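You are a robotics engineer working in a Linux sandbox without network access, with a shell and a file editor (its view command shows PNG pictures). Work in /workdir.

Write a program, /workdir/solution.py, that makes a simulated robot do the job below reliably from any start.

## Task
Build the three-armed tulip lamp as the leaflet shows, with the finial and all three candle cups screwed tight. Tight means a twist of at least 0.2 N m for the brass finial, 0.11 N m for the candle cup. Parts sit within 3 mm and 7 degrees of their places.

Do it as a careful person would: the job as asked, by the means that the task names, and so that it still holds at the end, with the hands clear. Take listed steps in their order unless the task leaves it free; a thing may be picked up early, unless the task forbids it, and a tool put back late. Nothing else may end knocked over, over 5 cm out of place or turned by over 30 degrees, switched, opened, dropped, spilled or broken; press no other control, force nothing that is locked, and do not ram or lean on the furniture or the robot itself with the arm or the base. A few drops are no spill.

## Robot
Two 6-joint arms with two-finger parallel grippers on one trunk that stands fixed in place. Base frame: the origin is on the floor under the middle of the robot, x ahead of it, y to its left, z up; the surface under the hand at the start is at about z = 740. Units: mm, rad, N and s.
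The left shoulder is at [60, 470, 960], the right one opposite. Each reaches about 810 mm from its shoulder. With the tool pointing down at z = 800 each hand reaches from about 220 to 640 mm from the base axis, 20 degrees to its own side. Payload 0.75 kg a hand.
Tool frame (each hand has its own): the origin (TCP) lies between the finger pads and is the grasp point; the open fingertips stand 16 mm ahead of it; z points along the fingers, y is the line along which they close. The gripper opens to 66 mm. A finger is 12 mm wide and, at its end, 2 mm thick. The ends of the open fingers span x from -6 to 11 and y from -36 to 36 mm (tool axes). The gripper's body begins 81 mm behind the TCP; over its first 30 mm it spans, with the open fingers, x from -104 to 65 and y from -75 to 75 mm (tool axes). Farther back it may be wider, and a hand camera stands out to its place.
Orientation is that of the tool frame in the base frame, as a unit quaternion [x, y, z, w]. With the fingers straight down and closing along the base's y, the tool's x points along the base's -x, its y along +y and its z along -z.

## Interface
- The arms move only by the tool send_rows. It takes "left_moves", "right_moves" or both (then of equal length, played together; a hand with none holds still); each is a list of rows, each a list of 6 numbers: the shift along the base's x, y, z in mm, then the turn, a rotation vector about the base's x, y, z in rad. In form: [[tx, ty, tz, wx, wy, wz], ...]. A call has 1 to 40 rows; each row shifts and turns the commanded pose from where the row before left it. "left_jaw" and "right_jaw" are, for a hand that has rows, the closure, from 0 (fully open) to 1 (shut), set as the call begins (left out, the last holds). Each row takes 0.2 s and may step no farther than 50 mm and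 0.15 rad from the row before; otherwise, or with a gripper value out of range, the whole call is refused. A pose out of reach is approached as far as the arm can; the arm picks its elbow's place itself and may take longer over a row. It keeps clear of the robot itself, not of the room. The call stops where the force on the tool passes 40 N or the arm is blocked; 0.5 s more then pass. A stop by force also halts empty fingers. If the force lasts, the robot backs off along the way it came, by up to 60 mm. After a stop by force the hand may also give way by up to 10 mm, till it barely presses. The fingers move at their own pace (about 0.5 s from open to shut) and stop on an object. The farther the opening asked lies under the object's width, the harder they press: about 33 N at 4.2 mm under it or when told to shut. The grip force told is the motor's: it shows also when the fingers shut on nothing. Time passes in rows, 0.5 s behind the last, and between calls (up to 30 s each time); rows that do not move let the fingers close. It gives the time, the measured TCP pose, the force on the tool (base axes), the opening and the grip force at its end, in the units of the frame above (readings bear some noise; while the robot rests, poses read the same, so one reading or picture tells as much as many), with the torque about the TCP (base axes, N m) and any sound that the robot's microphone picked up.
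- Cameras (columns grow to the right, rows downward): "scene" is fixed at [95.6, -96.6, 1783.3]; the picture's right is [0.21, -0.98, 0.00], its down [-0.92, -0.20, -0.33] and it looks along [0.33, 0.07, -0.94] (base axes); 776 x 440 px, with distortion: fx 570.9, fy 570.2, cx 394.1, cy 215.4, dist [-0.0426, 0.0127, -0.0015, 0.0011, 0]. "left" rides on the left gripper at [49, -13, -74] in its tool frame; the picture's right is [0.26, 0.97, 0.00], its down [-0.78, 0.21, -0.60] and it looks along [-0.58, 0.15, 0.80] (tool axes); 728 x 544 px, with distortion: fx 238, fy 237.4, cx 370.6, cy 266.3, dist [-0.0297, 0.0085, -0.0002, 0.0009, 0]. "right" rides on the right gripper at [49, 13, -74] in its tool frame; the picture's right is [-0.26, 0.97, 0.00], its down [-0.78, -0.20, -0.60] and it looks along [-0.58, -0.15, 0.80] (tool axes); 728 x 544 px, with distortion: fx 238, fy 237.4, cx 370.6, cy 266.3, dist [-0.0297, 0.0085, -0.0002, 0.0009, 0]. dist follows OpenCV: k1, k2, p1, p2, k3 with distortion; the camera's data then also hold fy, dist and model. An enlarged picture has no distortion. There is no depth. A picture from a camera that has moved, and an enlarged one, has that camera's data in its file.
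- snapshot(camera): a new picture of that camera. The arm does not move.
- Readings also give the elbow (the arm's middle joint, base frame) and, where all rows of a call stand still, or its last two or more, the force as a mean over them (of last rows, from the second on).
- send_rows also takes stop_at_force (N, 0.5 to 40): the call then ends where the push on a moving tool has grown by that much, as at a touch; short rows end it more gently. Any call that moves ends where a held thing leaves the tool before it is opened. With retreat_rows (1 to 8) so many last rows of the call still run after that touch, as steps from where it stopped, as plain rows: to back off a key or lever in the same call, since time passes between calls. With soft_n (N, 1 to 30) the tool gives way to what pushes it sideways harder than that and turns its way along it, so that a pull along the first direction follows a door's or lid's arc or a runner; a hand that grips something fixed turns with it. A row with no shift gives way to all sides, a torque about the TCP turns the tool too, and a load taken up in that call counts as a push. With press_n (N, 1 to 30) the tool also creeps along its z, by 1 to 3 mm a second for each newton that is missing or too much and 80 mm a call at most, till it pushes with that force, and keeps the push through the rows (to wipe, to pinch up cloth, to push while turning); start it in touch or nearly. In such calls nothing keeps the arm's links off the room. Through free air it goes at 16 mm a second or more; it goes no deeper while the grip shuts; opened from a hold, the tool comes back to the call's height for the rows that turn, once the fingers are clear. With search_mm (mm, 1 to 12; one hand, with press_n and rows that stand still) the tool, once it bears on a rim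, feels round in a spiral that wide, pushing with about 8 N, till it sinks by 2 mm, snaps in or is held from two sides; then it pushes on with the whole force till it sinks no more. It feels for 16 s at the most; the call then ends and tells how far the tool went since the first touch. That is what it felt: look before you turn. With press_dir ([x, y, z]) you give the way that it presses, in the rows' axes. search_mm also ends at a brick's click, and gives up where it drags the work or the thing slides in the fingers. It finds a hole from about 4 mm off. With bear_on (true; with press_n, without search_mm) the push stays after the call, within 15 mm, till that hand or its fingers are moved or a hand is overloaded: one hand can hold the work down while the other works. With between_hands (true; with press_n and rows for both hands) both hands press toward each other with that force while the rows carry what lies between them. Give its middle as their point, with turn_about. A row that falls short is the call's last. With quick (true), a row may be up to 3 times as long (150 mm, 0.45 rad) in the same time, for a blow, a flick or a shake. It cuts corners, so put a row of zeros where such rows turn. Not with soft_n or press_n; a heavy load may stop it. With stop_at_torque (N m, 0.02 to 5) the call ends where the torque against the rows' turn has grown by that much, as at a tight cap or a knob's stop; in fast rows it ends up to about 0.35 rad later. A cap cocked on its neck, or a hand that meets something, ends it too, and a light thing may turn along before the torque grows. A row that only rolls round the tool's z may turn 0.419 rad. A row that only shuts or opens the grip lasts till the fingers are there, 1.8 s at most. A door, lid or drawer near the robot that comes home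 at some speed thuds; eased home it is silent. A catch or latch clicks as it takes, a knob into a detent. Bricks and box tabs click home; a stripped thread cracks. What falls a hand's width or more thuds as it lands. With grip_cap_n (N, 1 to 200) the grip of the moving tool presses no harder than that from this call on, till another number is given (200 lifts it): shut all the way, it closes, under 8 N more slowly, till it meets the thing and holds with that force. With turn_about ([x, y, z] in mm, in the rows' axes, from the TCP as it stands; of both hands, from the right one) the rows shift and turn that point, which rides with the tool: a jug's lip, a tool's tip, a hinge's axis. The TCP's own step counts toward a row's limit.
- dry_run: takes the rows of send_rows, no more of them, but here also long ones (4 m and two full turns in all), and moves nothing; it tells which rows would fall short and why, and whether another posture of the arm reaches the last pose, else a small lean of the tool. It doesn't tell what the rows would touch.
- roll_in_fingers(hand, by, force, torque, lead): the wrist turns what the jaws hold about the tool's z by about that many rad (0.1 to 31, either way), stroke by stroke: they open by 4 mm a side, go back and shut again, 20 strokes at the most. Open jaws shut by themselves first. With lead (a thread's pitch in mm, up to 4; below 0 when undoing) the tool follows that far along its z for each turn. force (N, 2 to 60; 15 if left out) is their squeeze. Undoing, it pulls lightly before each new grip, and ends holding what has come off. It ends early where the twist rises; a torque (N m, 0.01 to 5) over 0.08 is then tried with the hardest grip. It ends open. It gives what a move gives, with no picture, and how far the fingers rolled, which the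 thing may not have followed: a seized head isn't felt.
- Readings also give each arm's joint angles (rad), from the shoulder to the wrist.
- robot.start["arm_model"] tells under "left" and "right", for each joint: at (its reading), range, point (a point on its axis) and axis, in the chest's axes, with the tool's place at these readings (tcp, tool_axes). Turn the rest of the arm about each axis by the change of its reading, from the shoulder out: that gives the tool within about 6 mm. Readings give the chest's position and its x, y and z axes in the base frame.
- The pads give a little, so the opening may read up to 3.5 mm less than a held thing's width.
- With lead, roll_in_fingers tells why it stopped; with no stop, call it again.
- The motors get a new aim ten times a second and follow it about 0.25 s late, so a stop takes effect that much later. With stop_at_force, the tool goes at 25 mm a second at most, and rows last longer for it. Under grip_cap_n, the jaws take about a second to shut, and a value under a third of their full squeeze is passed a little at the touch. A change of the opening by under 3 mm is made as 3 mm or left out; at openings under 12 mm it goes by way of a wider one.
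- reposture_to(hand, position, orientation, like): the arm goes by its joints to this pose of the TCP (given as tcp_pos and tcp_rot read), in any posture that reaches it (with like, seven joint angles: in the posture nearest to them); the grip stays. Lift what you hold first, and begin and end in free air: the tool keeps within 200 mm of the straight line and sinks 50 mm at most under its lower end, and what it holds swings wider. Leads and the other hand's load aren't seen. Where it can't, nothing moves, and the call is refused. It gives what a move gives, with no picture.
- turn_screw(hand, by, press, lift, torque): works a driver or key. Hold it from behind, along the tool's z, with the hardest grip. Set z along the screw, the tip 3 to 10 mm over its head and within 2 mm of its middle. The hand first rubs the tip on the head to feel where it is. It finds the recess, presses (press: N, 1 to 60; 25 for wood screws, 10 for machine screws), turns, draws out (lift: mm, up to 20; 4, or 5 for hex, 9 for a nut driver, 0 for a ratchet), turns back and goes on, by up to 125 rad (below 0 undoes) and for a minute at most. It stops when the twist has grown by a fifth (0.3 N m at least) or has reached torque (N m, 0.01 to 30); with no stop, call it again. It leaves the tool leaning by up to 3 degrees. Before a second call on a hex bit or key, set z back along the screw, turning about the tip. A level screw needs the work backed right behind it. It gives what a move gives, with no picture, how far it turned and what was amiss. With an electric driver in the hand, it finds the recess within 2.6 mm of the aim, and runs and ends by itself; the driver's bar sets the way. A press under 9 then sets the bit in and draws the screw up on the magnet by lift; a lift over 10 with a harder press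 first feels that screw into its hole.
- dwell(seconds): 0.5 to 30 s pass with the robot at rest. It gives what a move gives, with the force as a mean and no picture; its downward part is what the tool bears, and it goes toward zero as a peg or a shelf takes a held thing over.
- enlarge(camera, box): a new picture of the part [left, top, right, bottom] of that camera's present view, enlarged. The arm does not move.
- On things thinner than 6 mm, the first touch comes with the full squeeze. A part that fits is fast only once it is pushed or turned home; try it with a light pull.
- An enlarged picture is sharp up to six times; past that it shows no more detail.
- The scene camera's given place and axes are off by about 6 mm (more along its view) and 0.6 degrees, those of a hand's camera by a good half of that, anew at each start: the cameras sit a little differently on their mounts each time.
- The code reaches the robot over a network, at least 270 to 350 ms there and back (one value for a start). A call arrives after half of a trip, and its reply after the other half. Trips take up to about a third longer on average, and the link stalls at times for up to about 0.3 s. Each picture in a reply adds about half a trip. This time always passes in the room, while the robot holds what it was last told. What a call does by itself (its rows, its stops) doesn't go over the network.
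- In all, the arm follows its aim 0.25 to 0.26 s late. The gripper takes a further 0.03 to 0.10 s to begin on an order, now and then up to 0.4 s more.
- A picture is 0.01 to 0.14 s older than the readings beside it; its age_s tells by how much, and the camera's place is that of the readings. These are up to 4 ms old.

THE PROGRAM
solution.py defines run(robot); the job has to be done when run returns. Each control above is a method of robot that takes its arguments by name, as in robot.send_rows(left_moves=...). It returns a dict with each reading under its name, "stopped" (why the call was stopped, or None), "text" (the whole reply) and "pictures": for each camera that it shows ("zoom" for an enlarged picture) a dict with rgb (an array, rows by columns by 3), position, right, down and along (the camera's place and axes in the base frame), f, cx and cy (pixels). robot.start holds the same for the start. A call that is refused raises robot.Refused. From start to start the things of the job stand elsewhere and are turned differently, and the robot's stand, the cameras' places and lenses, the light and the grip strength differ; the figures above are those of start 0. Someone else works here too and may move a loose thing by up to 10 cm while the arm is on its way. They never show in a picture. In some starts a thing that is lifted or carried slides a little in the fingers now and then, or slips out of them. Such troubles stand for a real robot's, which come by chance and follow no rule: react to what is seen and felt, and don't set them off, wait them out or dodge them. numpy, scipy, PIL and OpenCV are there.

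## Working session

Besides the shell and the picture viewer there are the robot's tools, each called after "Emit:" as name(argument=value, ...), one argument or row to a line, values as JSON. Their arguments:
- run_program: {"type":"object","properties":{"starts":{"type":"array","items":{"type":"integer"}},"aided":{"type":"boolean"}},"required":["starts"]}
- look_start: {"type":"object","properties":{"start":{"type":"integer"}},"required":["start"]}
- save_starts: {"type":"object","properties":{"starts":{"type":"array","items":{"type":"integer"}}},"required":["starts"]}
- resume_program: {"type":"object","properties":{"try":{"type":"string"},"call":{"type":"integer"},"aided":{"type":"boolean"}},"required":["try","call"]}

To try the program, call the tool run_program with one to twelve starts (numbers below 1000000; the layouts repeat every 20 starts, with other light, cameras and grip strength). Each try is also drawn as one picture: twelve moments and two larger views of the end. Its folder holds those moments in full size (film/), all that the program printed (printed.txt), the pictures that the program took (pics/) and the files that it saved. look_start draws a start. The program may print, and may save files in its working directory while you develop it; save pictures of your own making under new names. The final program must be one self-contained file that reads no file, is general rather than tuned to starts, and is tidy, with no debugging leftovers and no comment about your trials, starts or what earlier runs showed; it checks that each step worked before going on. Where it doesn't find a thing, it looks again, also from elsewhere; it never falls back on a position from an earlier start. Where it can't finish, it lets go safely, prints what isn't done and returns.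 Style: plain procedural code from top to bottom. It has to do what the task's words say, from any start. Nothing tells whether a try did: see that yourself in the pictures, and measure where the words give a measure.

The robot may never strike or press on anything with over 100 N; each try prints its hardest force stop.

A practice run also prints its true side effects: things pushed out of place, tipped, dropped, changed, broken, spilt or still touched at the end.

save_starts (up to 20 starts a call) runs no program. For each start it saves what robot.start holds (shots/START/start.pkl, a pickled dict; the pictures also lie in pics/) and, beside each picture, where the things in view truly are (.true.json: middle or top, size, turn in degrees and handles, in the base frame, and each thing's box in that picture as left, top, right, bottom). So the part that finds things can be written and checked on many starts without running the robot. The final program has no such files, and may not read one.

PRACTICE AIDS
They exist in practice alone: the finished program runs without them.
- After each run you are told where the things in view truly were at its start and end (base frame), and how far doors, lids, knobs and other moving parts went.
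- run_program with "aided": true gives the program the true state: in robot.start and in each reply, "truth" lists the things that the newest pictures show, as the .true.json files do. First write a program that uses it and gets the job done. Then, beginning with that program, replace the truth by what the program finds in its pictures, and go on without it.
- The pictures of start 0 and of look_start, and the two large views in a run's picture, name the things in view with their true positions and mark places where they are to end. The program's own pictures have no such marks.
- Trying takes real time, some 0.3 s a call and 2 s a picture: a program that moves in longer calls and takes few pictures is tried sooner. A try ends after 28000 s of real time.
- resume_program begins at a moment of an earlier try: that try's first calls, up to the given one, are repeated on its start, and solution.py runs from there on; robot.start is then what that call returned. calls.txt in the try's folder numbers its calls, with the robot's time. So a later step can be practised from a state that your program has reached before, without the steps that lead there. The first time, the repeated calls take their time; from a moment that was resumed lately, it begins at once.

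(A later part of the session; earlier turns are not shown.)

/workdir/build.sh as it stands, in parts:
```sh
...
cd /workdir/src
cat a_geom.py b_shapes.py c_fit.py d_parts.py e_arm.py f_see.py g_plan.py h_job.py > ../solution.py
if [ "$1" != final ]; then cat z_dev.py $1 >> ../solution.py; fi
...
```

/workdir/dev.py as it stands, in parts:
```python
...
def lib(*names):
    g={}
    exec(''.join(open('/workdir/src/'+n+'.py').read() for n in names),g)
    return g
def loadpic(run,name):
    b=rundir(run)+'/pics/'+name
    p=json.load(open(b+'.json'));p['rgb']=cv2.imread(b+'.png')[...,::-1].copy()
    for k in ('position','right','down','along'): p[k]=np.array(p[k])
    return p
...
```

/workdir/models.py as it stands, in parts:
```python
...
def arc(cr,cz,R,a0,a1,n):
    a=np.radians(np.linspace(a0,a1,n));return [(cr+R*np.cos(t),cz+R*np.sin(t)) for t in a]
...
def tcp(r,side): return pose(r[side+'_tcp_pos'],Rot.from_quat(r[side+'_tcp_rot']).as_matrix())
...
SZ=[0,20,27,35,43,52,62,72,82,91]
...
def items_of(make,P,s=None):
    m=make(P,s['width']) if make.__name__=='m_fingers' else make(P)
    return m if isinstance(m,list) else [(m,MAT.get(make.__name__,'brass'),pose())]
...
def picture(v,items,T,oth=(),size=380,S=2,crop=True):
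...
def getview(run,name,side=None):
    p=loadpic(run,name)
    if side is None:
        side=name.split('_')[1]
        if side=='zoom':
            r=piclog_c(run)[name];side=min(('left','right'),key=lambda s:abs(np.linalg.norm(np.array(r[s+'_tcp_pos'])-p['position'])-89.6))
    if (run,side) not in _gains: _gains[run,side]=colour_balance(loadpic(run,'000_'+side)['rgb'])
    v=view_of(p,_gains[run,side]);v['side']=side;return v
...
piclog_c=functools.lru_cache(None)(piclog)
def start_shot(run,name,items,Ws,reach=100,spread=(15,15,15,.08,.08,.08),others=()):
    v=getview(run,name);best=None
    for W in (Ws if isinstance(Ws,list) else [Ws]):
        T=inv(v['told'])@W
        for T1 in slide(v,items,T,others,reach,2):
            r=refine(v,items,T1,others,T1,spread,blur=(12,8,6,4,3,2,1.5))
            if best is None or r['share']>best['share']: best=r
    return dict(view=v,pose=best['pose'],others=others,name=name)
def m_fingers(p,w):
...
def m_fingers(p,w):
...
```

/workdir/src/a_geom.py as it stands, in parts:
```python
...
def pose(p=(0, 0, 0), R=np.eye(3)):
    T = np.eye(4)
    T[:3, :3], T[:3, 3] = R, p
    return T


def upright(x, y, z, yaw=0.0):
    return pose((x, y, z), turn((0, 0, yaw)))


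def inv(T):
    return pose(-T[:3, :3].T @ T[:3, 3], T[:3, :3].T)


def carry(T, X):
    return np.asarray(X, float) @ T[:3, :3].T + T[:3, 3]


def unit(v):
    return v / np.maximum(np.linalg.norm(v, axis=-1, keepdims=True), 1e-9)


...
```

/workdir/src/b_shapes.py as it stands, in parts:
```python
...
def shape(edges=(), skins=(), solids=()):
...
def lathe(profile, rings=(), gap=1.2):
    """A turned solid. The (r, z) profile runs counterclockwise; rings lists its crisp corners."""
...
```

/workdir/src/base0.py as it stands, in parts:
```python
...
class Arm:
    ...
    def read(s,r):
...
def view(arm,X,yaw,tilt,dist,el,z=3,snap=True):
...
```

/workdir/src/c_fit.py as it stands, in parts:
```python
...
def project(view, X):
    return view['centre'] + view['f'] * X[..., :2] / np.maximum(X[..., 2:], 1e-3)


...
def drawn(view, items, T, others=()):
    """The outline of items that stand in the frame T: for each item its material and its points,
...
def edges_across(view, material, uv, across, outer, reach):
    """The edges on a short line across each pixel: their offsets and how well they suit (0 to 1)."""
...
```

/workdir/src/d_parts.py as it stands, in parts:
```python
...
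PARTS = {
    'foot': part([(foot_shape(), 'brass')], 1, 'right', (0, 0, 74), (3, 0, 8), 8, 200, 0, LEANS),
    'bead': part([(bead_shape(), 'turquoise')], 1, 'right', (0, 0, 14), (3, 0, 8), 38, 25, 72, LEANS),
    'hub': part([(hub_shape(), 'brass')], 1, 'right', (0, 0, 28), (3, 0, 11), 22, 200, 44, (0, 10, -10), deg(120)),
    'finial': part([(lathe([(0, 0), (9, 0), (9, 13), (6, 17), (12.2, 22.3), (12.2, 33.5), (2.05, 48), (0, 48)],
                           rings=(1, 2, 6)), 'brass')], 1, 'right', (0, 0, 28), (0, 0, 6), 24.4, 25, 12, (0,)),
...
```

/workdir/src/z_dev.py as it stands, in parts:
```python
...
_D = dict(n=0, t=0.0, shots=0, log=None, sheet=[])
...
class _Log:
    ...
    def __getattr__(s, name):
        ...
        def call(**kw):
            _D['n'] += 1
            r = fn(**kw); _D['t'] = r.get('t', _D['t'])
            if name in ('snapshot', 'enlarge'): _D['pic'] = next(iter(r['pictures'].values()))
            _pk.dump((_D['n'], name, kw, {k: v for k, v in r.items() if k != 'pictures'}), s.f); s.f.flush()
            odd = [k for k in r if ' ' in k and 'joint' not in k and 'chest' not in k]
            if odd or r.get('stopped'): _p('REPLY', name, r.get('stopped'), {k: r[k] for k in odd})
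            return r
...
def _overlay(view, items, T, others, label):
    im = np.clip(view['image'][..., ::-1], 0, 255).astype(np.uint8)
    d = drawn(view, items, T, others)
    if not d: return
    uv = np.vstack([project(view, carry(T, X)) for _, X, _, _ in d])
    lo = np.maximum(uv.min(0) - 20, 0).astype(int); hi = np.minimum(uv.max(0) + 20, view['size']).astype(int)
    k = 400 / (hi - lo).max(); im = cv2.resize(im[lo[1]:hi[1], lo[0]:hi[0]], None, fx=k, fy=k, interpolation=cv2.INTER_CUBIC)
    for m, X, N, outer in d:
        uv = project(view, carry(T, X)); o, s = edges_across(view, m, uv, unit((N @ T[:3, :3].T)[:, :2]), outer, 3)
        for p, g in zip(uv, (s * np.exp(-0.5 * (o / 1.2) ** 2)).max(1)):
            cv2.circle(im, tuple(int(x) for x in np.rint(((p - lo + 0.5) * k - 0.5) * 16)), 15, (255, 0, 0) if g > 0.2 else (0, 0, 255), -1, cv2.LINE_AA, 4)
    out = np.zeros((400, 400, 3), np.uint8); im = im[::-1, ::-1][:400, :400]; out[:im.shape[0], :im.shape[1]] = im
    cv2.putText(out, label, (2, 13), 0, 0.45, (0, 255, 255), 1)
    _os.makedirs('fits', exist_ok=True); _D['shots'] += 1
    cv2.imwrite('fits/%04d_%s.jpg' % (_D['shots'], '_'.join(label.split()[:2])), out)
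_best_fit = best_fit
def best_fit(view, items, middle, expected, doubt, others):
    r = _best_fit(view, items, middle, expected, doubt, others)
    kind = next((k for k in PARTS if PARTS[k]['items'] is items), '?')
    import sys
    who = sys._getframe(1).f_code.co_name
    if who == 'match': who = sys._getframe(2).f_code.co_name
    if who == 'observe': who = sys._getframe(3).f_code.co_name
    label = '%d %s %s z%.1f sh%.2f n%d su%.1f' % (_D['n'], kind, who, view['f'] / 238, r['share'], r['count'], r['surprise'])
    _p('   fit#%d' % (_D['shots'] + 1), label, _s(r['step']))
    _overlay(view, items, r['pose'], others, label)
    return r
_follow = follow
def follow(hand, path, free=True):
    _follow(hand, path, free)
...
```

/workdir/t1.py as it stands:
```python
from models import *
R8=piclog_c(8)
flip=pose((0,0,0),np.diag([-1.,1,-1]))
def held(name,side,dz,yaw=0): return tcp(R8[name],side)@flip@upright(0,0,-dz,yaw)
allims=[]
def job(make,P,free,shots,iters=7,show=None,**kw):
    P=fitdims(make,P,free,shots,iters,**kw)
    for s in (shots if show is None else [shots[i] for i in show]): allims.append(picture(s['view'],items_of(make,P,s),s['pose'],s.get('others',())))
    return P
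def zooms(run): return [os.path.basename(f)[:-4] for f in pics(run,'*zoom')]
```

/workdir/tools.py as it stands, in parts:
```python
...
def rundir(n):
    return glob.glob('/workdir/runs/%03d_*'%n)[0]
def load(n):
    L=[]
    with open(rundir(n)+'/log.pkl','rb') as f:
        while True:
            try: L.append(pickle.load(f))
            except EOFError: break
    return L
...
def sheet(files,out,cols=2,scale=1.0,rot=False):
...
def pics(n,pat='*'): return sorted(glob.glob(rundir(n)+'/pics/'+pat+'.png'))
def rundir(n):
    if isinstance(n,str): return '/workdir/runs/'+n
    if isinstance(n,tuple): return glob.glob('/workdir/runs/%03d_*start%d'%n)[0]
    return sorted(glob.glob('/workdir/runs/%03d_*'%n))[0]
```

```bash
cd /workdir && tail -19 runs/011_start0/dev.txt | cut -c1-200; tail -19 runs/011_start3/dev.txt | cut -c1-200; grep -v review runs/011_start0/dev.txt | head -70 | cut -c1-150
```

```text
[68 152s]    fit#131 68 candle confirm z4.8 sh0.70 n228 su1.4 (-16.43 -3.54 1.81)(2 -4 1)
[68 152s] left error (-0 2 8 -30 -21 -36) (-4.0 -5.7 3.6) (-0.06 0.44 -0.11)(0 0 1) friction (0.93 1.00 1.31 1.01 1.32 0.97) mount (4.69 -0.23 -2.91)(-1 3 -2)
[68 152s] right error (1 10 -9 -13 -58 75) (-10.1 -2.6 3.3) (-0.59 -0.54 -0.14)(1 -2 -0) friction (0.76 0.96 0.88 0.31 0.91 0.81) mount (1.05 3.97 0.17)(-1 1 6)
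[68 152s] foot loose (393.4 -106.7 806.1) z 740.1 yaw 0 lean 0.1
[68 152s] cup loose (391.7 -291.9 759.0) z 740.0 yaw -0 lean 0.0
[68 152s] cup loose (507.9 -367.7 759.0) z 740.0 yaw 0 lean 0.0
[68 152s] hub loose (283.2 -390.3 756.0) z 740.0 yaw 26 lean 0.0
[68 152s] finial loose (268.2 -469.1 763.7) z 740.0 yaw -0 lean 0.0
[68 152s] cup loose (362.3 -482.5 759.0) z 740.0 yaw -0 lean 0.0
[68 152s] bead loose (222.5 -257.0 754.0) z 740.0 yaw 0 lean 0.0
[68 152s] arm loose (260.0 161.6 781.7) z 776.0 yaw -89 lean 0.3
[68 152s] arm loose (315.4 162.0 781.7) z 776.0 yaw -89 lean 0.4
[68 152s] arm loose (370.5 162.5 781.7) z 775.9 yaw -90 lean 0.2
[68 152s] pan loose (436.0 308.4 746.0) z 740.0 yaw 0 lean 0.0
[68 152s] pan loose (434.2 163.8 746.0) z 740.0 yaw 0 lean 0.0
[68 152s] pan loose (451.7 60.9 746.0) z 740.0 yaw 0 lean 0.0
[68 152s] candle loose (531.1 119.1 780.1) z 745.1 yaw 0 lean 0.1
[68 152s] candle loose (531.4 239.8 780.2) z 745.2 yaw -0 lean 0.1
[68 152s] candle loose (532.2 179.5 780.2) z 745.2 yaw -0 lean 0.2
[93 183s]    fit#250 93 candle confirm z4.8 sh0.52 n137 su2.3 (-41.13 -18.18 0.91)(4 -1 1)
[93 183s] left error (1 3 2 22 -8 -7) (4.2 3.1 3.7) (-0.42 0.29 -0.47)(-0 -0 0) friction (0.96 0.97 1.11 0.98 1.32 0.97) mount (0.86 1.76 2.73)(-1 0 -4)
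[93 183s] right error (-3 9 -10 -33 4 -31) (-6.8 4.1 2.6) (0.06 0.03 -0.14)(0 -0 0) friction (0.75 1.08 0.81 0.91 1.19 0.88) mount (2.21 -2.10 -2.52)(-1 -1 -1)
[93 183s] cup loose (340.6 -337.0 759.0) z 740.0 yaw -0 lean 0.0
[93 183s] foot loose (381.5 -58.6 806.0) z 740.0 yaw -0 lean 0.1
[93 183s] cup loose (270.9 -295.6 759.0) z 740.0 yaw -0 lean 0.0
[93 183s] hub loose (250.0 -403.9 756.0) z 740.0 yaw 13 lean 0.0
[93 183s] finial loose (205.6 -473.1 763.7) z 740.0 yaw -0 lean 0.0
[93 183s] cup loose (334.1 -517.0 759.0) z 740.0 yaw -0 lean 0.0
[93 183s] bead loose (231.0 -208.0 754.0) z 740.0 yaw 0 lean 0.0
[93 183s] arm loose (267.4 164.1 781.6) z 775.9 yaw -90 lean 0.4
[93 183s] arm loose (322.5 163.6 781.6) z 775.9 yaw -90 lean 0.4
[93 183s] pan loose (358.9 310.2 746.0) z 740.0 yaw -0 lean 0.0
[93 183s] pan loose (416.7 194.7 746.0) z 740.0 yaw -0 lean 0.0
[93 183s] pan loose (414.9 109.4 746.0) z 740.0 yaw 0 lean 0.0
[93 183s] candle loose (482.2 117.6 780.2) z 745.2 yaw 0 lean 0.1
[93 183s] candle loose (482.7 178.0 780.2) z 745.2 yaw 0 lean 0.0
[93 183s] arm loose (213.1 165.0 781.7) z 776.1 yaw -90 lean 0.6
[93 183s] candle loose (483.5 178.0 780.1) z 745.1 yaw -0 lean 0.2
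[1 4s]   move l 17 free (310.0 410.0 1000.0) miss (0.04 -0.53 -7.97)(13 13 0) F (0 -0 7)
[2 8s]   move r 12 free (300.0 -330.0 960.0) miss (-1.93 -0.19 -7.73)(-14 18 1) F (-0 2 6)
[4 12s]   move r 9 free (360.0 -200.0 960.0) miss (1.55 -0.61 1.95)(5 -4 -3) F (-2 -3 2)
[6 14s]   move r 2 free (360.0 -200.0 960.0) miss (0.89 0.16 -4.58)(-10 3 -3) F (7 7 -1)
[7 14s]    fit#1 7 cup confirm z1.0 sh0.38 n378 su3.8 (-41.87 47.60 18.07)(86 15 17)
[7 14s]    fit#2 7 hub confirm z1.0 sh0.33 n523 su0.6 (2.27 0.78 -0.30)(-1 17 36)
[7 14s]    fit#3 7 finial confirm z1.0 sh0.35 n129 su1.8 (-27.84 -29.02 0.09)(-4 11 -3)
[8 14s] REPLY enlarge None {'4.92 times; it has an f, cx and cy of its own': ''}
[8 14s]    fit#4 8 cup confirm z4.9 sh0.10 n401 su0.3 (-1.26 -2.11 -1.43)(-8 10 -1)
[8 14s]    fit#5 8 hub confirm z4.9 sh0.20 n523 su0.8 (3.77 0.76 0.45)(16 21 -14)
[8 14s]    fit#6 8 finial confirm z4.9 sh0.18 n131 su1.8 (-25.42 -27.88 -5.22)(-17 59 -16)
[8 14s]    fit#7 8 foot confirm z1.0 sh0.66 n651 su1.4 (3.02 5.02 -4.46)(-34 41 -10)
[8 14s]    fit#8 8 cup confirm z1.0 sh0.38 n373 su2.7 (-5.40 -8.54 18.30)(70 19 -22)
[8 14s]    fit#9 8 hub confirm z1.0 sh0.29 n545 su1.7 (-3.99 -9.02 5.72)(-11 9 -256)
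[9 14s] REPLY enlarge None {'3.52 times; it has an f, cx and cy of its own': ''}
[9 14s]    fit#10 9 foot confirm z3.5 sh0.70 n648 su1.3 (1.74 4.94 -2.36)(-24 44 -13)
[9 14s]    fit#11 9 cup confirm z3.5 sh0.20 n385 su2.4 (-48.32 -14.76 -12.69)(-66 32 54)
[9 14s]    fit#12 9 cup confirm z1.0 sh0.71 n411 su1.6 (0.55 -0.20 -2.99)(-3 1 -0)
[9 14s]    fit#13 9 finial confirm z1.0 sh0.49 n131 su0.3 (-0.02 0.37 -0.04)(-2 -2 4)
[10 14s] REPLY enlarge None {'4.74 times; it has an f, cx and cy of its own': ''}
[10 14s]    fit#14 10 cup confirm z4.7 sh0.78 n409 su1.1 (-0.51 0.60 0.64)(-12 5 11)
[10 14s]    fit#15 10 finial confirm z4.7 sh0.27 n129 su1.0 (-0.04 1.05 -1.00)(6 -9 -3)
[10 14s]    fit#16 10 cup confirm z1.0 sh0.63 n404 su2.1 (3.00 -2.22 -4.43)(5 6 -13)
[10 14s]    fit#17 10 finial confirm z1.0 sh0.42 n189 su0.6 (-2.08 -0.13 1.01)(-4 -2 4)
[11 14s] REPLY enlarge None {'4.76 times; it has an f, cx and cy of its own': ''}
[11 14s]    fit#18 11 cup confirm z4.8 sh0.83 n404 su0.7 (-0.16 0.33 -0.41)(-6 2 3)
[11 14s]    fit#19 11 finial confirm z4.8 sh0.22 n189 su0.7 (0.67 2.28 0.12)(-4 -4 7)
[11 14s]    fit#20 11 shade confirm z1.0 sh0.44 n275 su1.1 (-0.45 0.86 0.28)(-0 10 -0)
[11 14s]    fit#21 11 shade confirm z1.0 sh0.44 n275 su1.1 (-0.08 0.25 0.29)(-0 11 -0)
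[11 14s]    fit#22 11 shade confirm z1.0 sh0.44 n275 su1.1 (-0.04 0.09 0.28)(-0 10 -0)
[11 14s]    fit#23 11 shade confirm z1.0 sh0.44 n275 su1.1 (-0.49 -0.76 0.29)(-0 11 -1)
[11 14s]    fit#24 11 shade confirm z1.0 sh0.44 n275 su1.2 (-1.69 2.76 0.28)(-0 11 -1)
[11 14s]    fit#25 11 shade confirm z1.0 sh0.44 n275 su1.2 (-2.10 2.13 0.28)(-0 11 -1)
[11 14s]    fit#26 11 shade confirm z1.0 sh0.44 n275 su1.1 (0.36 -0.88 0.28)(-0 10 -1)
[12 24s]   move r 9 free (300.0 -330.0 960.0) miss (-0.49 -1.07 -0.39)(2 -0 3) F (1 2 6)
[13 24s]    fit#30 13 bead confirm z1.0 sh0.77 n134 su0.8 (0.85 -0.61 1.44)(-0 1 -1)
[14 24s] REPLY enlarge None {'4.76 times; it has an f, cx and cy of its own': ''}
[14 24s]    fit#31 14 bead confirm z4.8 sh0.75 n176 su5.3 (1.80 -1.96 9.88)(-2 9 -4)
[14 24s]    fit#32 14 bead confirm z1.0 sh0.77 n134 su0.7 (-0.36 0.03 1.39)(-0 1 -1)
[15 24s] REPLY enlarge None {'4.76 times; it has an f, cx and cy of its own': ''}
[15 24s]    fit#33 15 bead confirm z4.8 sh0.74 n176 su5.4 (0.64 -1.15 9.93)(-2 9 -4)
[15 24s]    fit#34 15 hub confirm z1.0 sh0.74 n562 su0.8 (-0.25 -0.40 -0.83)(-5 -2 -72)
[15 24s]    fit#35 15 finial confirm z1.0 sh0.44 n127 su0.6 (0.88 0.76 -0.86)(-2 -2 0)
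[15 24s]    fit#36 15 hub confirm z1.0 sh0.74 n562 su1.2 (0.46 0.45 -0.80)(-5 -2 190)
[16 24s] REPLY enlarge None {'4.80 times; it has an f, cx and cy of its own': ''}
[16 24s]    fit#37 16 hub confirm z4.8 sh0.66 n567 su1.1 (0.61 0.35 1.52)(0 9 -6)
[16 24s]    fit#38 16 finial confirm z4.8 sh0.23 n128 su0.7 (1.39 1.30 -0.53)(0 5 0)
[16 24s]    fit#39 16 hub confirm z4.8 sh0.66 n567 su1.1 (1.38 1.08 1.45)(0 9 -6)
[16 24s]    fit#40 16 finial confirm z1.0 sh0.77 n163 su0.7 (-0.13 -0.24 -1.27)(-1 0 0)
[17 24s] REPLY enlarge None {'4.79 times; it has an f, cx and cy of its own': ''}
[17 24s]    fit#41 17 finial confirm z4.8 sh0.53 n164 su0.4 (0.49 0.39 -0.35)(2 2 0)
[17 24s]    fit#42 17 cup confirm z1.0 sh0.60 n211 su0.6 (0.92 -1.14 -0.20)(-3 4 0)
[18 33s]   move r 11 free (450.0 -330.0 980.0) miss (-0.88 0.20 -1.82)(-0 4 -1) F (-16 -4 -4)
[19 33s]    fit#47 19 cup confirm z1.0 sh0.66 n390 su2.2 (-1.13 -3.08 -4.07)(2 4 1)
[20 33s] REPLY enlarge None {'4.76 times; it has an f, cx and cy of its own': ''}
[20 33s]    fit#48 20 cup confirm z4.8 sh0.82 n391 su1.0 (0.22 -0.18 1.37)(-5 4 -0)
[21 38s]   move r 13 free (330.0 -480.0 960.0) miss (0.75 0.87 0.26)(-1 2 5) F (0 0 6)
[22 38s]    fit#52 22 shade confirm z1.0 sh0.35 n195 su0.4 (-0.29 -1.59 -0.31)(-1 4 -0)
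[22 38s]    fit#53 22 shade confirm z1.0 sh0.35 n195 su0.4 (0.93 -0.68 -0.31)(-0 4 -0)
[22 38s]    fit#54 22 shade confirm z1.0 sh0.35 n195 su0.4 (-0.68 0.23 -0.32)(-1 3 -0)
[23 46s]   move r 23 free (330.0 -100.0 960.0) miss (-0.23 -0.20 0.48)(1 1 -5) F (3 3 5)
[25 51s]   move r 11 free (470.0 -170.0 990.0) miss (0.11 -0.60 -0.41)(-2 -2 1) F (-13 -8 -3)
[27 57s]   move r 20 free (480.0 -500.0 980.0) miss (-0.33 0.58 -1.46)(2 3 -1) F (2 0 5)
[28 57s]    fit#60 28 shade confirm z1.0 sh0.43 n389 su1.6 (-1.67 -0.99 1.60)(-1 11 0)
[29 57s] REPLY enlarge None {'3.95 times; it has an f, cx and cy of its own': ''}
[29 57s]    fit#61 29 shade confirm z4.0 sh0.32 n407 su2.8 (-2.76 -3.50 4.16)(-6 9 1)
[30 66s]   move r 21 free (300.0 -380.0 960.0) miss (-0.01 -0.51 0.82)(-3 -1 -4) F (0 -0 7)
[31 66s]    fit#66 31 bead confirm z1.0 sh0.69 n225 su0.3 (-1.40 1.35 0.04)(-1 2 -0)
[32 66s] REPLY enlarge None {'4.93 times; it has an f, cx and cy of its own': ''}
[32 66s]    fit#67 32 bead confirm z4.9 sh0.59 n227 su3.7 (-0.04 -0.85 5.86)(14 5 0)
```

```bash
cd /workdir && df -h . | tail -1 && du -sh runs && python3 - <<'E'
s=open('/workdir/src/z_dev.py').read()
s=s.replace("if name in ('snapshot', 'enlarge'): _D['pic'] = next(iter(r['pictures'].values()))","if name in ('snapshot', 'enlarge'): _D['pics'] = _D.get('pics', 0) + 1")
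s=s.replace("if odd or r.get('stopped'):","if (odd and name != 'enlarge') or r.get('stopped'):")
s=s.replace('''_best_fit = best_fit
''','''_view_of = view_of
def view_of(picture, gains):
    return dict(_view_of(picture, gains), index=_D.get('pics', 0), gains=gains)
_scenery = scenery
def scenery(world, hand, tool=None, without=None):
    _D['scene'] = (dict(things=[t for t in world['things'] if t is not without], emptied=world['emptied']),
                   dict(hand, robot=None, held=None if hand['held'] is without else hand['held']))
    return _scenery(world, hand, tool, without)
_best_fit = best_fit
''')
s=s.replace('''    _overlay(view, items, r['pose'], others, label)
''','''    _overlay(view, items, r['pose'], others, label)
    if 'ff' not in _D: _D['ff'] = open('fits.pkl', 'wb')
    _pk.dump(dict(no=_D['shots'], label=label, kind=kind, who=who, index=view['index'], gains=view['gains'], expected=expected, doubt=doubt, scene=_D['scene'], result=r), _D['ff']); _D['ff'].flush()
''')
s=s.replace('''    if not d: return
    uv''','''    _D['shots'] += 1
    if not d: return
    uv''').replace("exist_ok=True); _D['shots'] += 1","exist_ok=True)")
open('/workdir/src/z_dev.py','w').write(s)
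E
cat > rp.py <<'E'
# offline replay of fits
from tools import *
from dev import loadpic
import sys,functools
exec(''.join(open('/workdir/src/'+n+'.py').read() for n in ('a_geom','b_shapes','c_fit','d_parts','e_arm','f_see','g_plan','h_job')))
@functools.lru_cache(None)
def fits(run):
    L={}
    with open(rundir(run)+'/fits.pkl','rb') as f:
        while True:
            try: e=pickle.load(f);e['run']=run;L[e['no']]=e
            except EOFError: break
    return L
@functools.lru_cache(None)
def names(run): return sorted([os.path.basename(f)[:-4] for f in pics(run) if not os.path.basename(f).startswith('000_')],key=lambda n:int(n.split('_')[0]))
def viewof(e): return view_of(loadpic(e['run'],names(e['run'])[e['index']-1]),e['gains'])
def othersof(e): return scenery(*e['scene'])
def refit(e,v=None,doubt=None):
    p=PARTS[e['kind']];return best_fit(v or viewof(e),p['items'],p['middle'],e['expected'],e['doubt'] if doubt is None else doubt,othersof(e))
def fmt(v): return '('+' '.join('%.2f'%x for x in v[:3])+')('+' '.join('%.0f'%(x*1000) for x in v[3:])+')'
def over(view,items,T,others,label='',size=440,pad=20):
    im=np.clip(view['image'][...,::-1],0,255).astype(np.uint8)
    d=drawn(view,items,T,others)
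    if not d: return cv2.resize(im,(size,size*3//4))
    uv=np.vstack([project(view,carry(T,X)) for _,X,_,_ in d])
    lo=np.maximum(uv.min(0)-pad,0).astype(int);hi=np.minimum(uv.max(0)+pad,view['size']).astype(int)
    k=size/(hi-lo).max();im=cv2.resize(im[lo[1]:hi[1],lo[0]:hi[0]],None,fx=k,fy=k,interpolation=cv2.INTER_CUBIC)
    for m,X,N,outer in d:
        uv=project(view,carry(T,X));o,s=edges_across(view,m,uv,unit((N@T[:3,:3].T)[:,:2]),outer,3)
        for p,g in zip(uv,(s*np.exp(-0.5*(o/1.2)**2)).max(1)):
            cv2.circle(im,tuple(int(x) for x in np.rint(((p-lo+0.5)*k-0.5)*16)),15,(255,0,0) if g>0.2 else (0,0,255),-1,cv2.LINE_AA,4)
    out=np.zeros((size,size,3),np.uint8);im=im[::-1,::-1][:size,:size];out[:im.shape[0],:im.shape[1]]=im
    cv2.putText(out,label,(2,13),0,0.45,(0,255,255),1);return out
def showfits(run,nos,out='v/a.png',cols=5,scale=0.9):
    fs=[glob.glob(rundir(run)+'/fits/%04d_*'%n) for n in nos]
    sheet([cv2.imread(f[0]) for f in fs if f],out,cols,scale)
E
cat > sf.py <<'E'
# usage: sf.py RUN START no no ...   -> v/a.png
import sys,glob,cv2
from tools import sheet,rundir
d=rundir((int(sys.argv[1]),int(sys.argv[2]))) if sys.argv[2]!='-' else rundir(int(sys.argv[1]))
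nos=[]
for a in sys.argv[3:]:
    if '-' in a: x,y=a.split('-');nos+=list(range(int(x),int(y)+1))
    else: nos.append(int(a))
fs=[glob.glob(d+'/fits/%04d_*'%n) for n in nos]
sheet([cv2.imread(f[0]) for f in fs if f],'v/a.png',4 if len(nos)<=8 else 5,1 if len(nos)<=8 else 0.85)
E
python3 sf.py 11 0 20 31 52 60 61 67 41 37 14 10; grep -c . runs/011_start0/dev.txt; grep review runs/011_start0/dev.txt | head -40 | cut -c1-120
```

```text
/dev/vda        252G  1.8G   80G   3% /
274M	runs
198
[13 24s]    fit#27 13 cup review z1.0 sh0.72 n403 su2.9 (-8.92 5.27 -6.00)(3 -4 67)
[13 24s]    fit#28 13 foot review z1.0 sh0.74 n497 su2.1 (0.49 -0.07 2.76)(1 0 0)
[13 24s]    fit#29 13 cup review z1.0 sh0.61 n404 su1.9 (2.80 -0.22 -2.68)(3 6 0)
[19 33s]    fit#43 19 cup review z1.0 sh0.76 n456 su1.9 (-1.04 -0.20 -2.37)(4 13 1)
[19 33s]    fit#44 19 cup review z1.0 sh0.73 n413 su0.7 (-0.36 -0.14 -0.77)(-3 -1 -2)
[19 33s]    fit#45 19 foot review z1.0 sh0.72 n504 su1.5 (0.65 -1.05 1.89)(-5 -0 -1)
[19 33s]    fit#46 19 finial review z1.0 sh0.86 n132 su1.2 (-1.10 -0.16 0.28)(-4 -1 -1)
[22 38s]    fit#49 22 finial review z1.0 sh0.82 n109 su2.0 (-2.37 0.20 -2.79)(-3 4 3)
[22 38s]    fit#50 22 cup review z1.0 sh0.74 n420 su1.7 (0.35 -0.23 -2.91)(-4 -1 1)
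[22 38s]    fit#51 22 cup review z1.0 sh0.67 n397 su1.8 (1.88 0.81 -0.32)(4 -3 -0)
[24 46s]    fit#55 24 foot review z1.0 sh0.63 n678 su1.8 (1.65 -0.14 1.06)(-7 -14 0)
[24 46s]    fit#56 24 cup review z1.0 sh0.65 n395 su2.0 (0.10 -0.99 -3.28)(-3 1 -3)
[26 51s]    fit#57 26 foot review z1.0 sh0.62 n694 su1.9 (0.12 2.15 -2.13)(1 -3 -1)
[26 51s]    fit#58 26 cup review z1.0 sh0.70 n409 su2.4 (-1.23 -1.63 -3.90)(-4 4 -1)
[28 57s]    fit#59 28 cup review z1.0 sh0.73 n410 su1.9 (-1.11 0.45 -2.77)(6 5 2)
[31 66s]    fit#62 31 finial review z1.0 sh0.78 n122 su1.4 (0.53 0.50 -2.18)(-1 -1 -0)
[31 66s]    fit#63 31 hub review z1.0 sh0.76 n592 su1.7 (-0.38 0.75 0.98)(8 6 10)
[31 66s]    fit#64 31 cup review z1.0 sh0.72 n415 su1.5 (0.89 -0.79 -1.20)(-5 -3 0)
[31 66s]    fit#65 31 cup review z1.0 sh0.64 n398 su2.8 (3.31 0.34 -1.55)(-0 -4 -1)
[34 78s]    fit#68 34 bead review z1.0 sh0.72 n219 su1.0 (0.06 1.08 1.23)(1 2 -0)
[34 78s]    fit#69 34 cup review z1.0 sh0.63 n327 su1.6 (1.26 0.43 -0.64)(-1 3 2)
[34 78s]    fit#70 34 hub review z1.0 sh0.68 n522 su1.7 (-0.56 -0.17 -1.93)(4 -3 -7)
[36 85s]    fit#71 36 cup review z1.0 sh0.69 n454 su1.8 (-1.52 -0.09 -1.20)(-7 -3 -1)
[54 117s]    fit#98 54 arm review z1.0 sh0.82 n323 su1.0 (-1.45 4.07 -1.31)(6 -1 1)
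[54 117s]    fit#99 54 arm review z1.0 sh0.75 n322 su0.7 (0.71 0.17 -1.35)(-0 -4 0)
[54 117s]    fit#100 54 arm review z1.0 sh0.74 n341 su1.0 (0.18 0.70 -0.68)(-4 -5 -6)
[54 117s]    fit#101 54 pan review z1.0 sh0.70 n440 su1.6 (1.41 -0.22 -2.88)(-3 7 3)
[56 124s]    fit#102 56 pan review z1.0 sh0.59 n456 su1.5 (-0.66 1.85 -2.61)(1 -2 -6)
[56 124s]    fit#103 56 arm review z1.0 sh0.75 n324 su1.1 (-0.09 0.10 -0.86)(-2 -0 9)
[56 124s]    fit#104 56 pan review z1.0 sh0.70 n446 su1.2 (-0.00 -0.69 -2.13)(4 2 2)
[64 136s]    fit#119 64 pan review z1.0 sh0.90 n441 su0.8 (1.31 0.89 0.02)(-1 -2 2)
[66 152s]    fit#121 66 arm review z1.0 sh0.70 n323 su1.3 (0.40 -1.55 -0.93)(-2 2 8)
[66 152s]    fit#122 66 arm review z1.0 sh0.81 n314 su0.7 (0.22 0.12 -0.83)(2 -0 -3)
[66 152s]    fit#123 66 arm review z1.0 sh0.72 n320 su0.9 (0.05 0.45 -1.20)(3 2 -2)
[66 152s]    fit#124 66 pan review z1.0 sh0.70 n447 su1.1 (0.74 0.49 -0.83)(1 3 1)
[66 152s]    fit#125 66 pan review z1.0 sh0.74 n446 su0.7 (0.32 -0.14 -0.73)(1 5 0)
[66 152s]    fit#126 66 foot review z1.0 sh0.75 n682 su2.4 (-0.71 9.35 3.55)(-8 -2 -0)
[66 152s]    fit#127 66 pan review z1.0 sh0.79 n441 su1.8 (0.63 0.91 0.81)(5 0 0)
```

View /workdir/v/a.png

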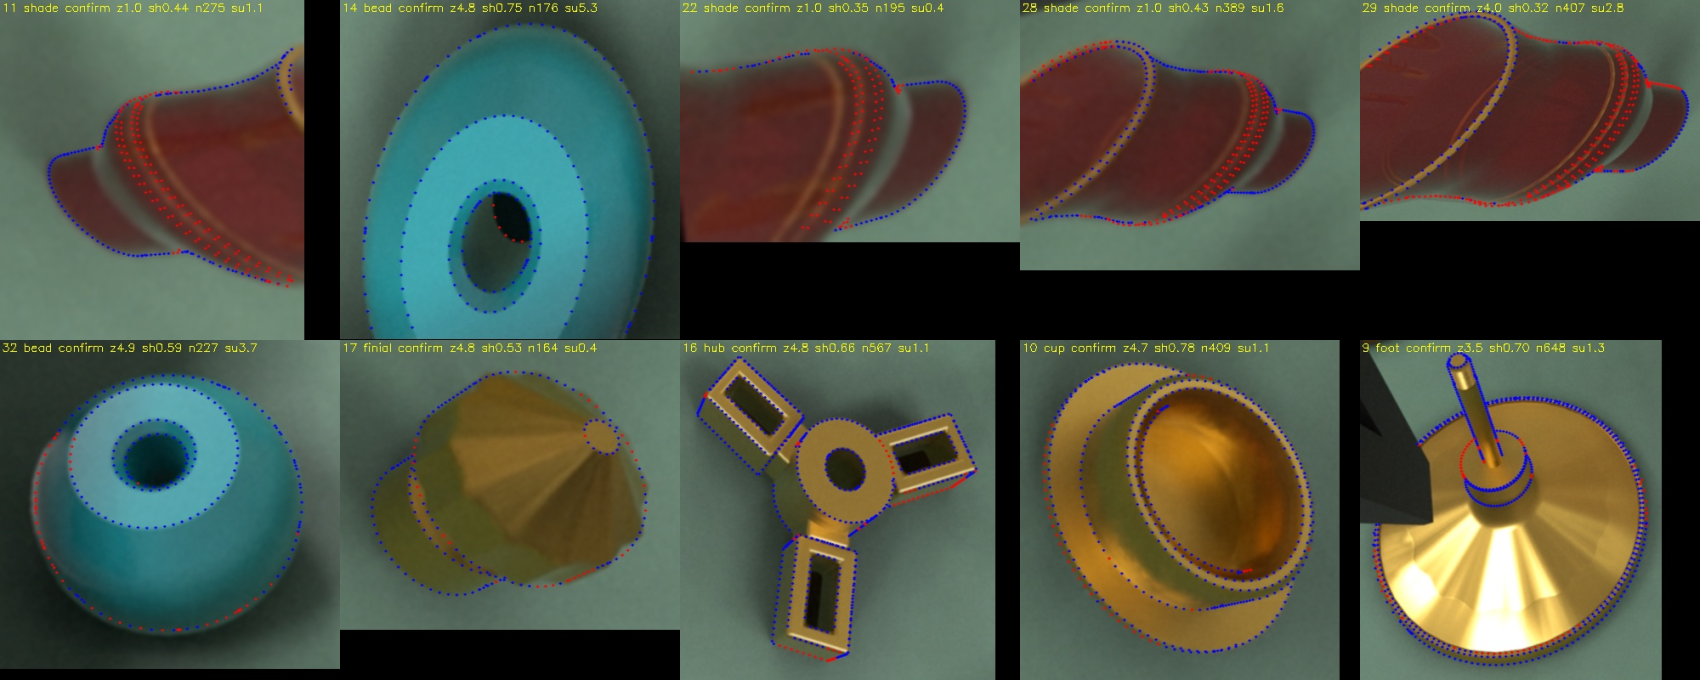

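```bash
cd /workdir && cat >> models.py <<'E'
def m_shade(p):
    out=[(p['r%d'%z],z) for z in SZ]+[(28,97.5)]
    body=lathe([(0,0)]+out+[(0,97.5)],rings=(1,),gap=1.6)
    t=lambda r,z,a:(lathe(arc(r,z,a,-90,270,9)),'brass',pose())
    return [(body,'glass',pose()),t(p['rc'],p['zc'],p['rr']),t(p['b0r'],p['b0z'],p['br']),t(p['b1r'],p['b1z'],p['br'])]
P_shade=dict(r0=17.1,r20=17.1,r27=19.7,r35=24.4,r43=27.4,r52=27.3,r62=25.5,r72=24.7,r82=24.9,r91=26.6,rc=28.5,zc=99,rr=0.95,b0r=27.3,b0z=52,b1r=26.4,b1z=58,br=0.6)
E
cat > t8.py <<'E'
from t1 import *
it=items_of(m_shade,P_shade)
def mk(run,name,W,it,w=66,**kw):
    v=getview(run,name);tool=inv(v['told'])@tcp(piclog_c(run)[name],v['side'])
    fing=[(m,a,tool) for m,a,_ in m_fingers(P_fingers,w)] if w else []
    return start_shot(run,name,it[:2],W,others=fing,**kw)
S=upright(496,-455,740)
z0=zooms((9,0))
shots=[mk((9,20),'351_zoom',S,it),mk((9,0),z0[3],S,it),mk((9,0),z0[4],S,it)]
P=job(m_shade,P_shade,['r%d'%z for z in SZ]+['rc','rr','b0r','b0z','b1r','b1z','br'],shots,prior=1,s0=4);print(P)
sheet([picture(s['view'],items_of(m_shade,P),s['pose'],s['others'],size=600) for s in shots],'v/a.png',3,1,True)
E
python3 t8.py
```

```text
r0=17.17(0.16), r20=17.26(0.19), r27=19.81(0.29), r35=24.31(0.19), r43=27.46(0.16), r52=27.29(0.17), r62=25.50(0.23), r72=24.66(0.21), r82=24.89(0.21), r91=26.61(0.23), rc=27.55(0.16), rr=0.84(0.07), b0r=26.79(0.33), b0z=51.60(0.42), b1r=27.51(0.25), b1z=57.17(0.20), br=0.59(0.11)
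share [0.48 0.49 0.42]
{'r0': 17.17, 'r20': 17.26, 'r27': 19.81, 'r35': 24.31, 'r43': 27.46, 'r52': 27.29, 'r62': 25.5, 'r72': 24.66, 'r82': 24.89, 'r91': 26.61, 'rc': 27.55, 'zc': 99, 'rr': 0.84, 'b0r': 26.79, 'b0z': 51.6, 'b1r': 27.51, 'b1z': 57.17, 'br': 0.59}
```

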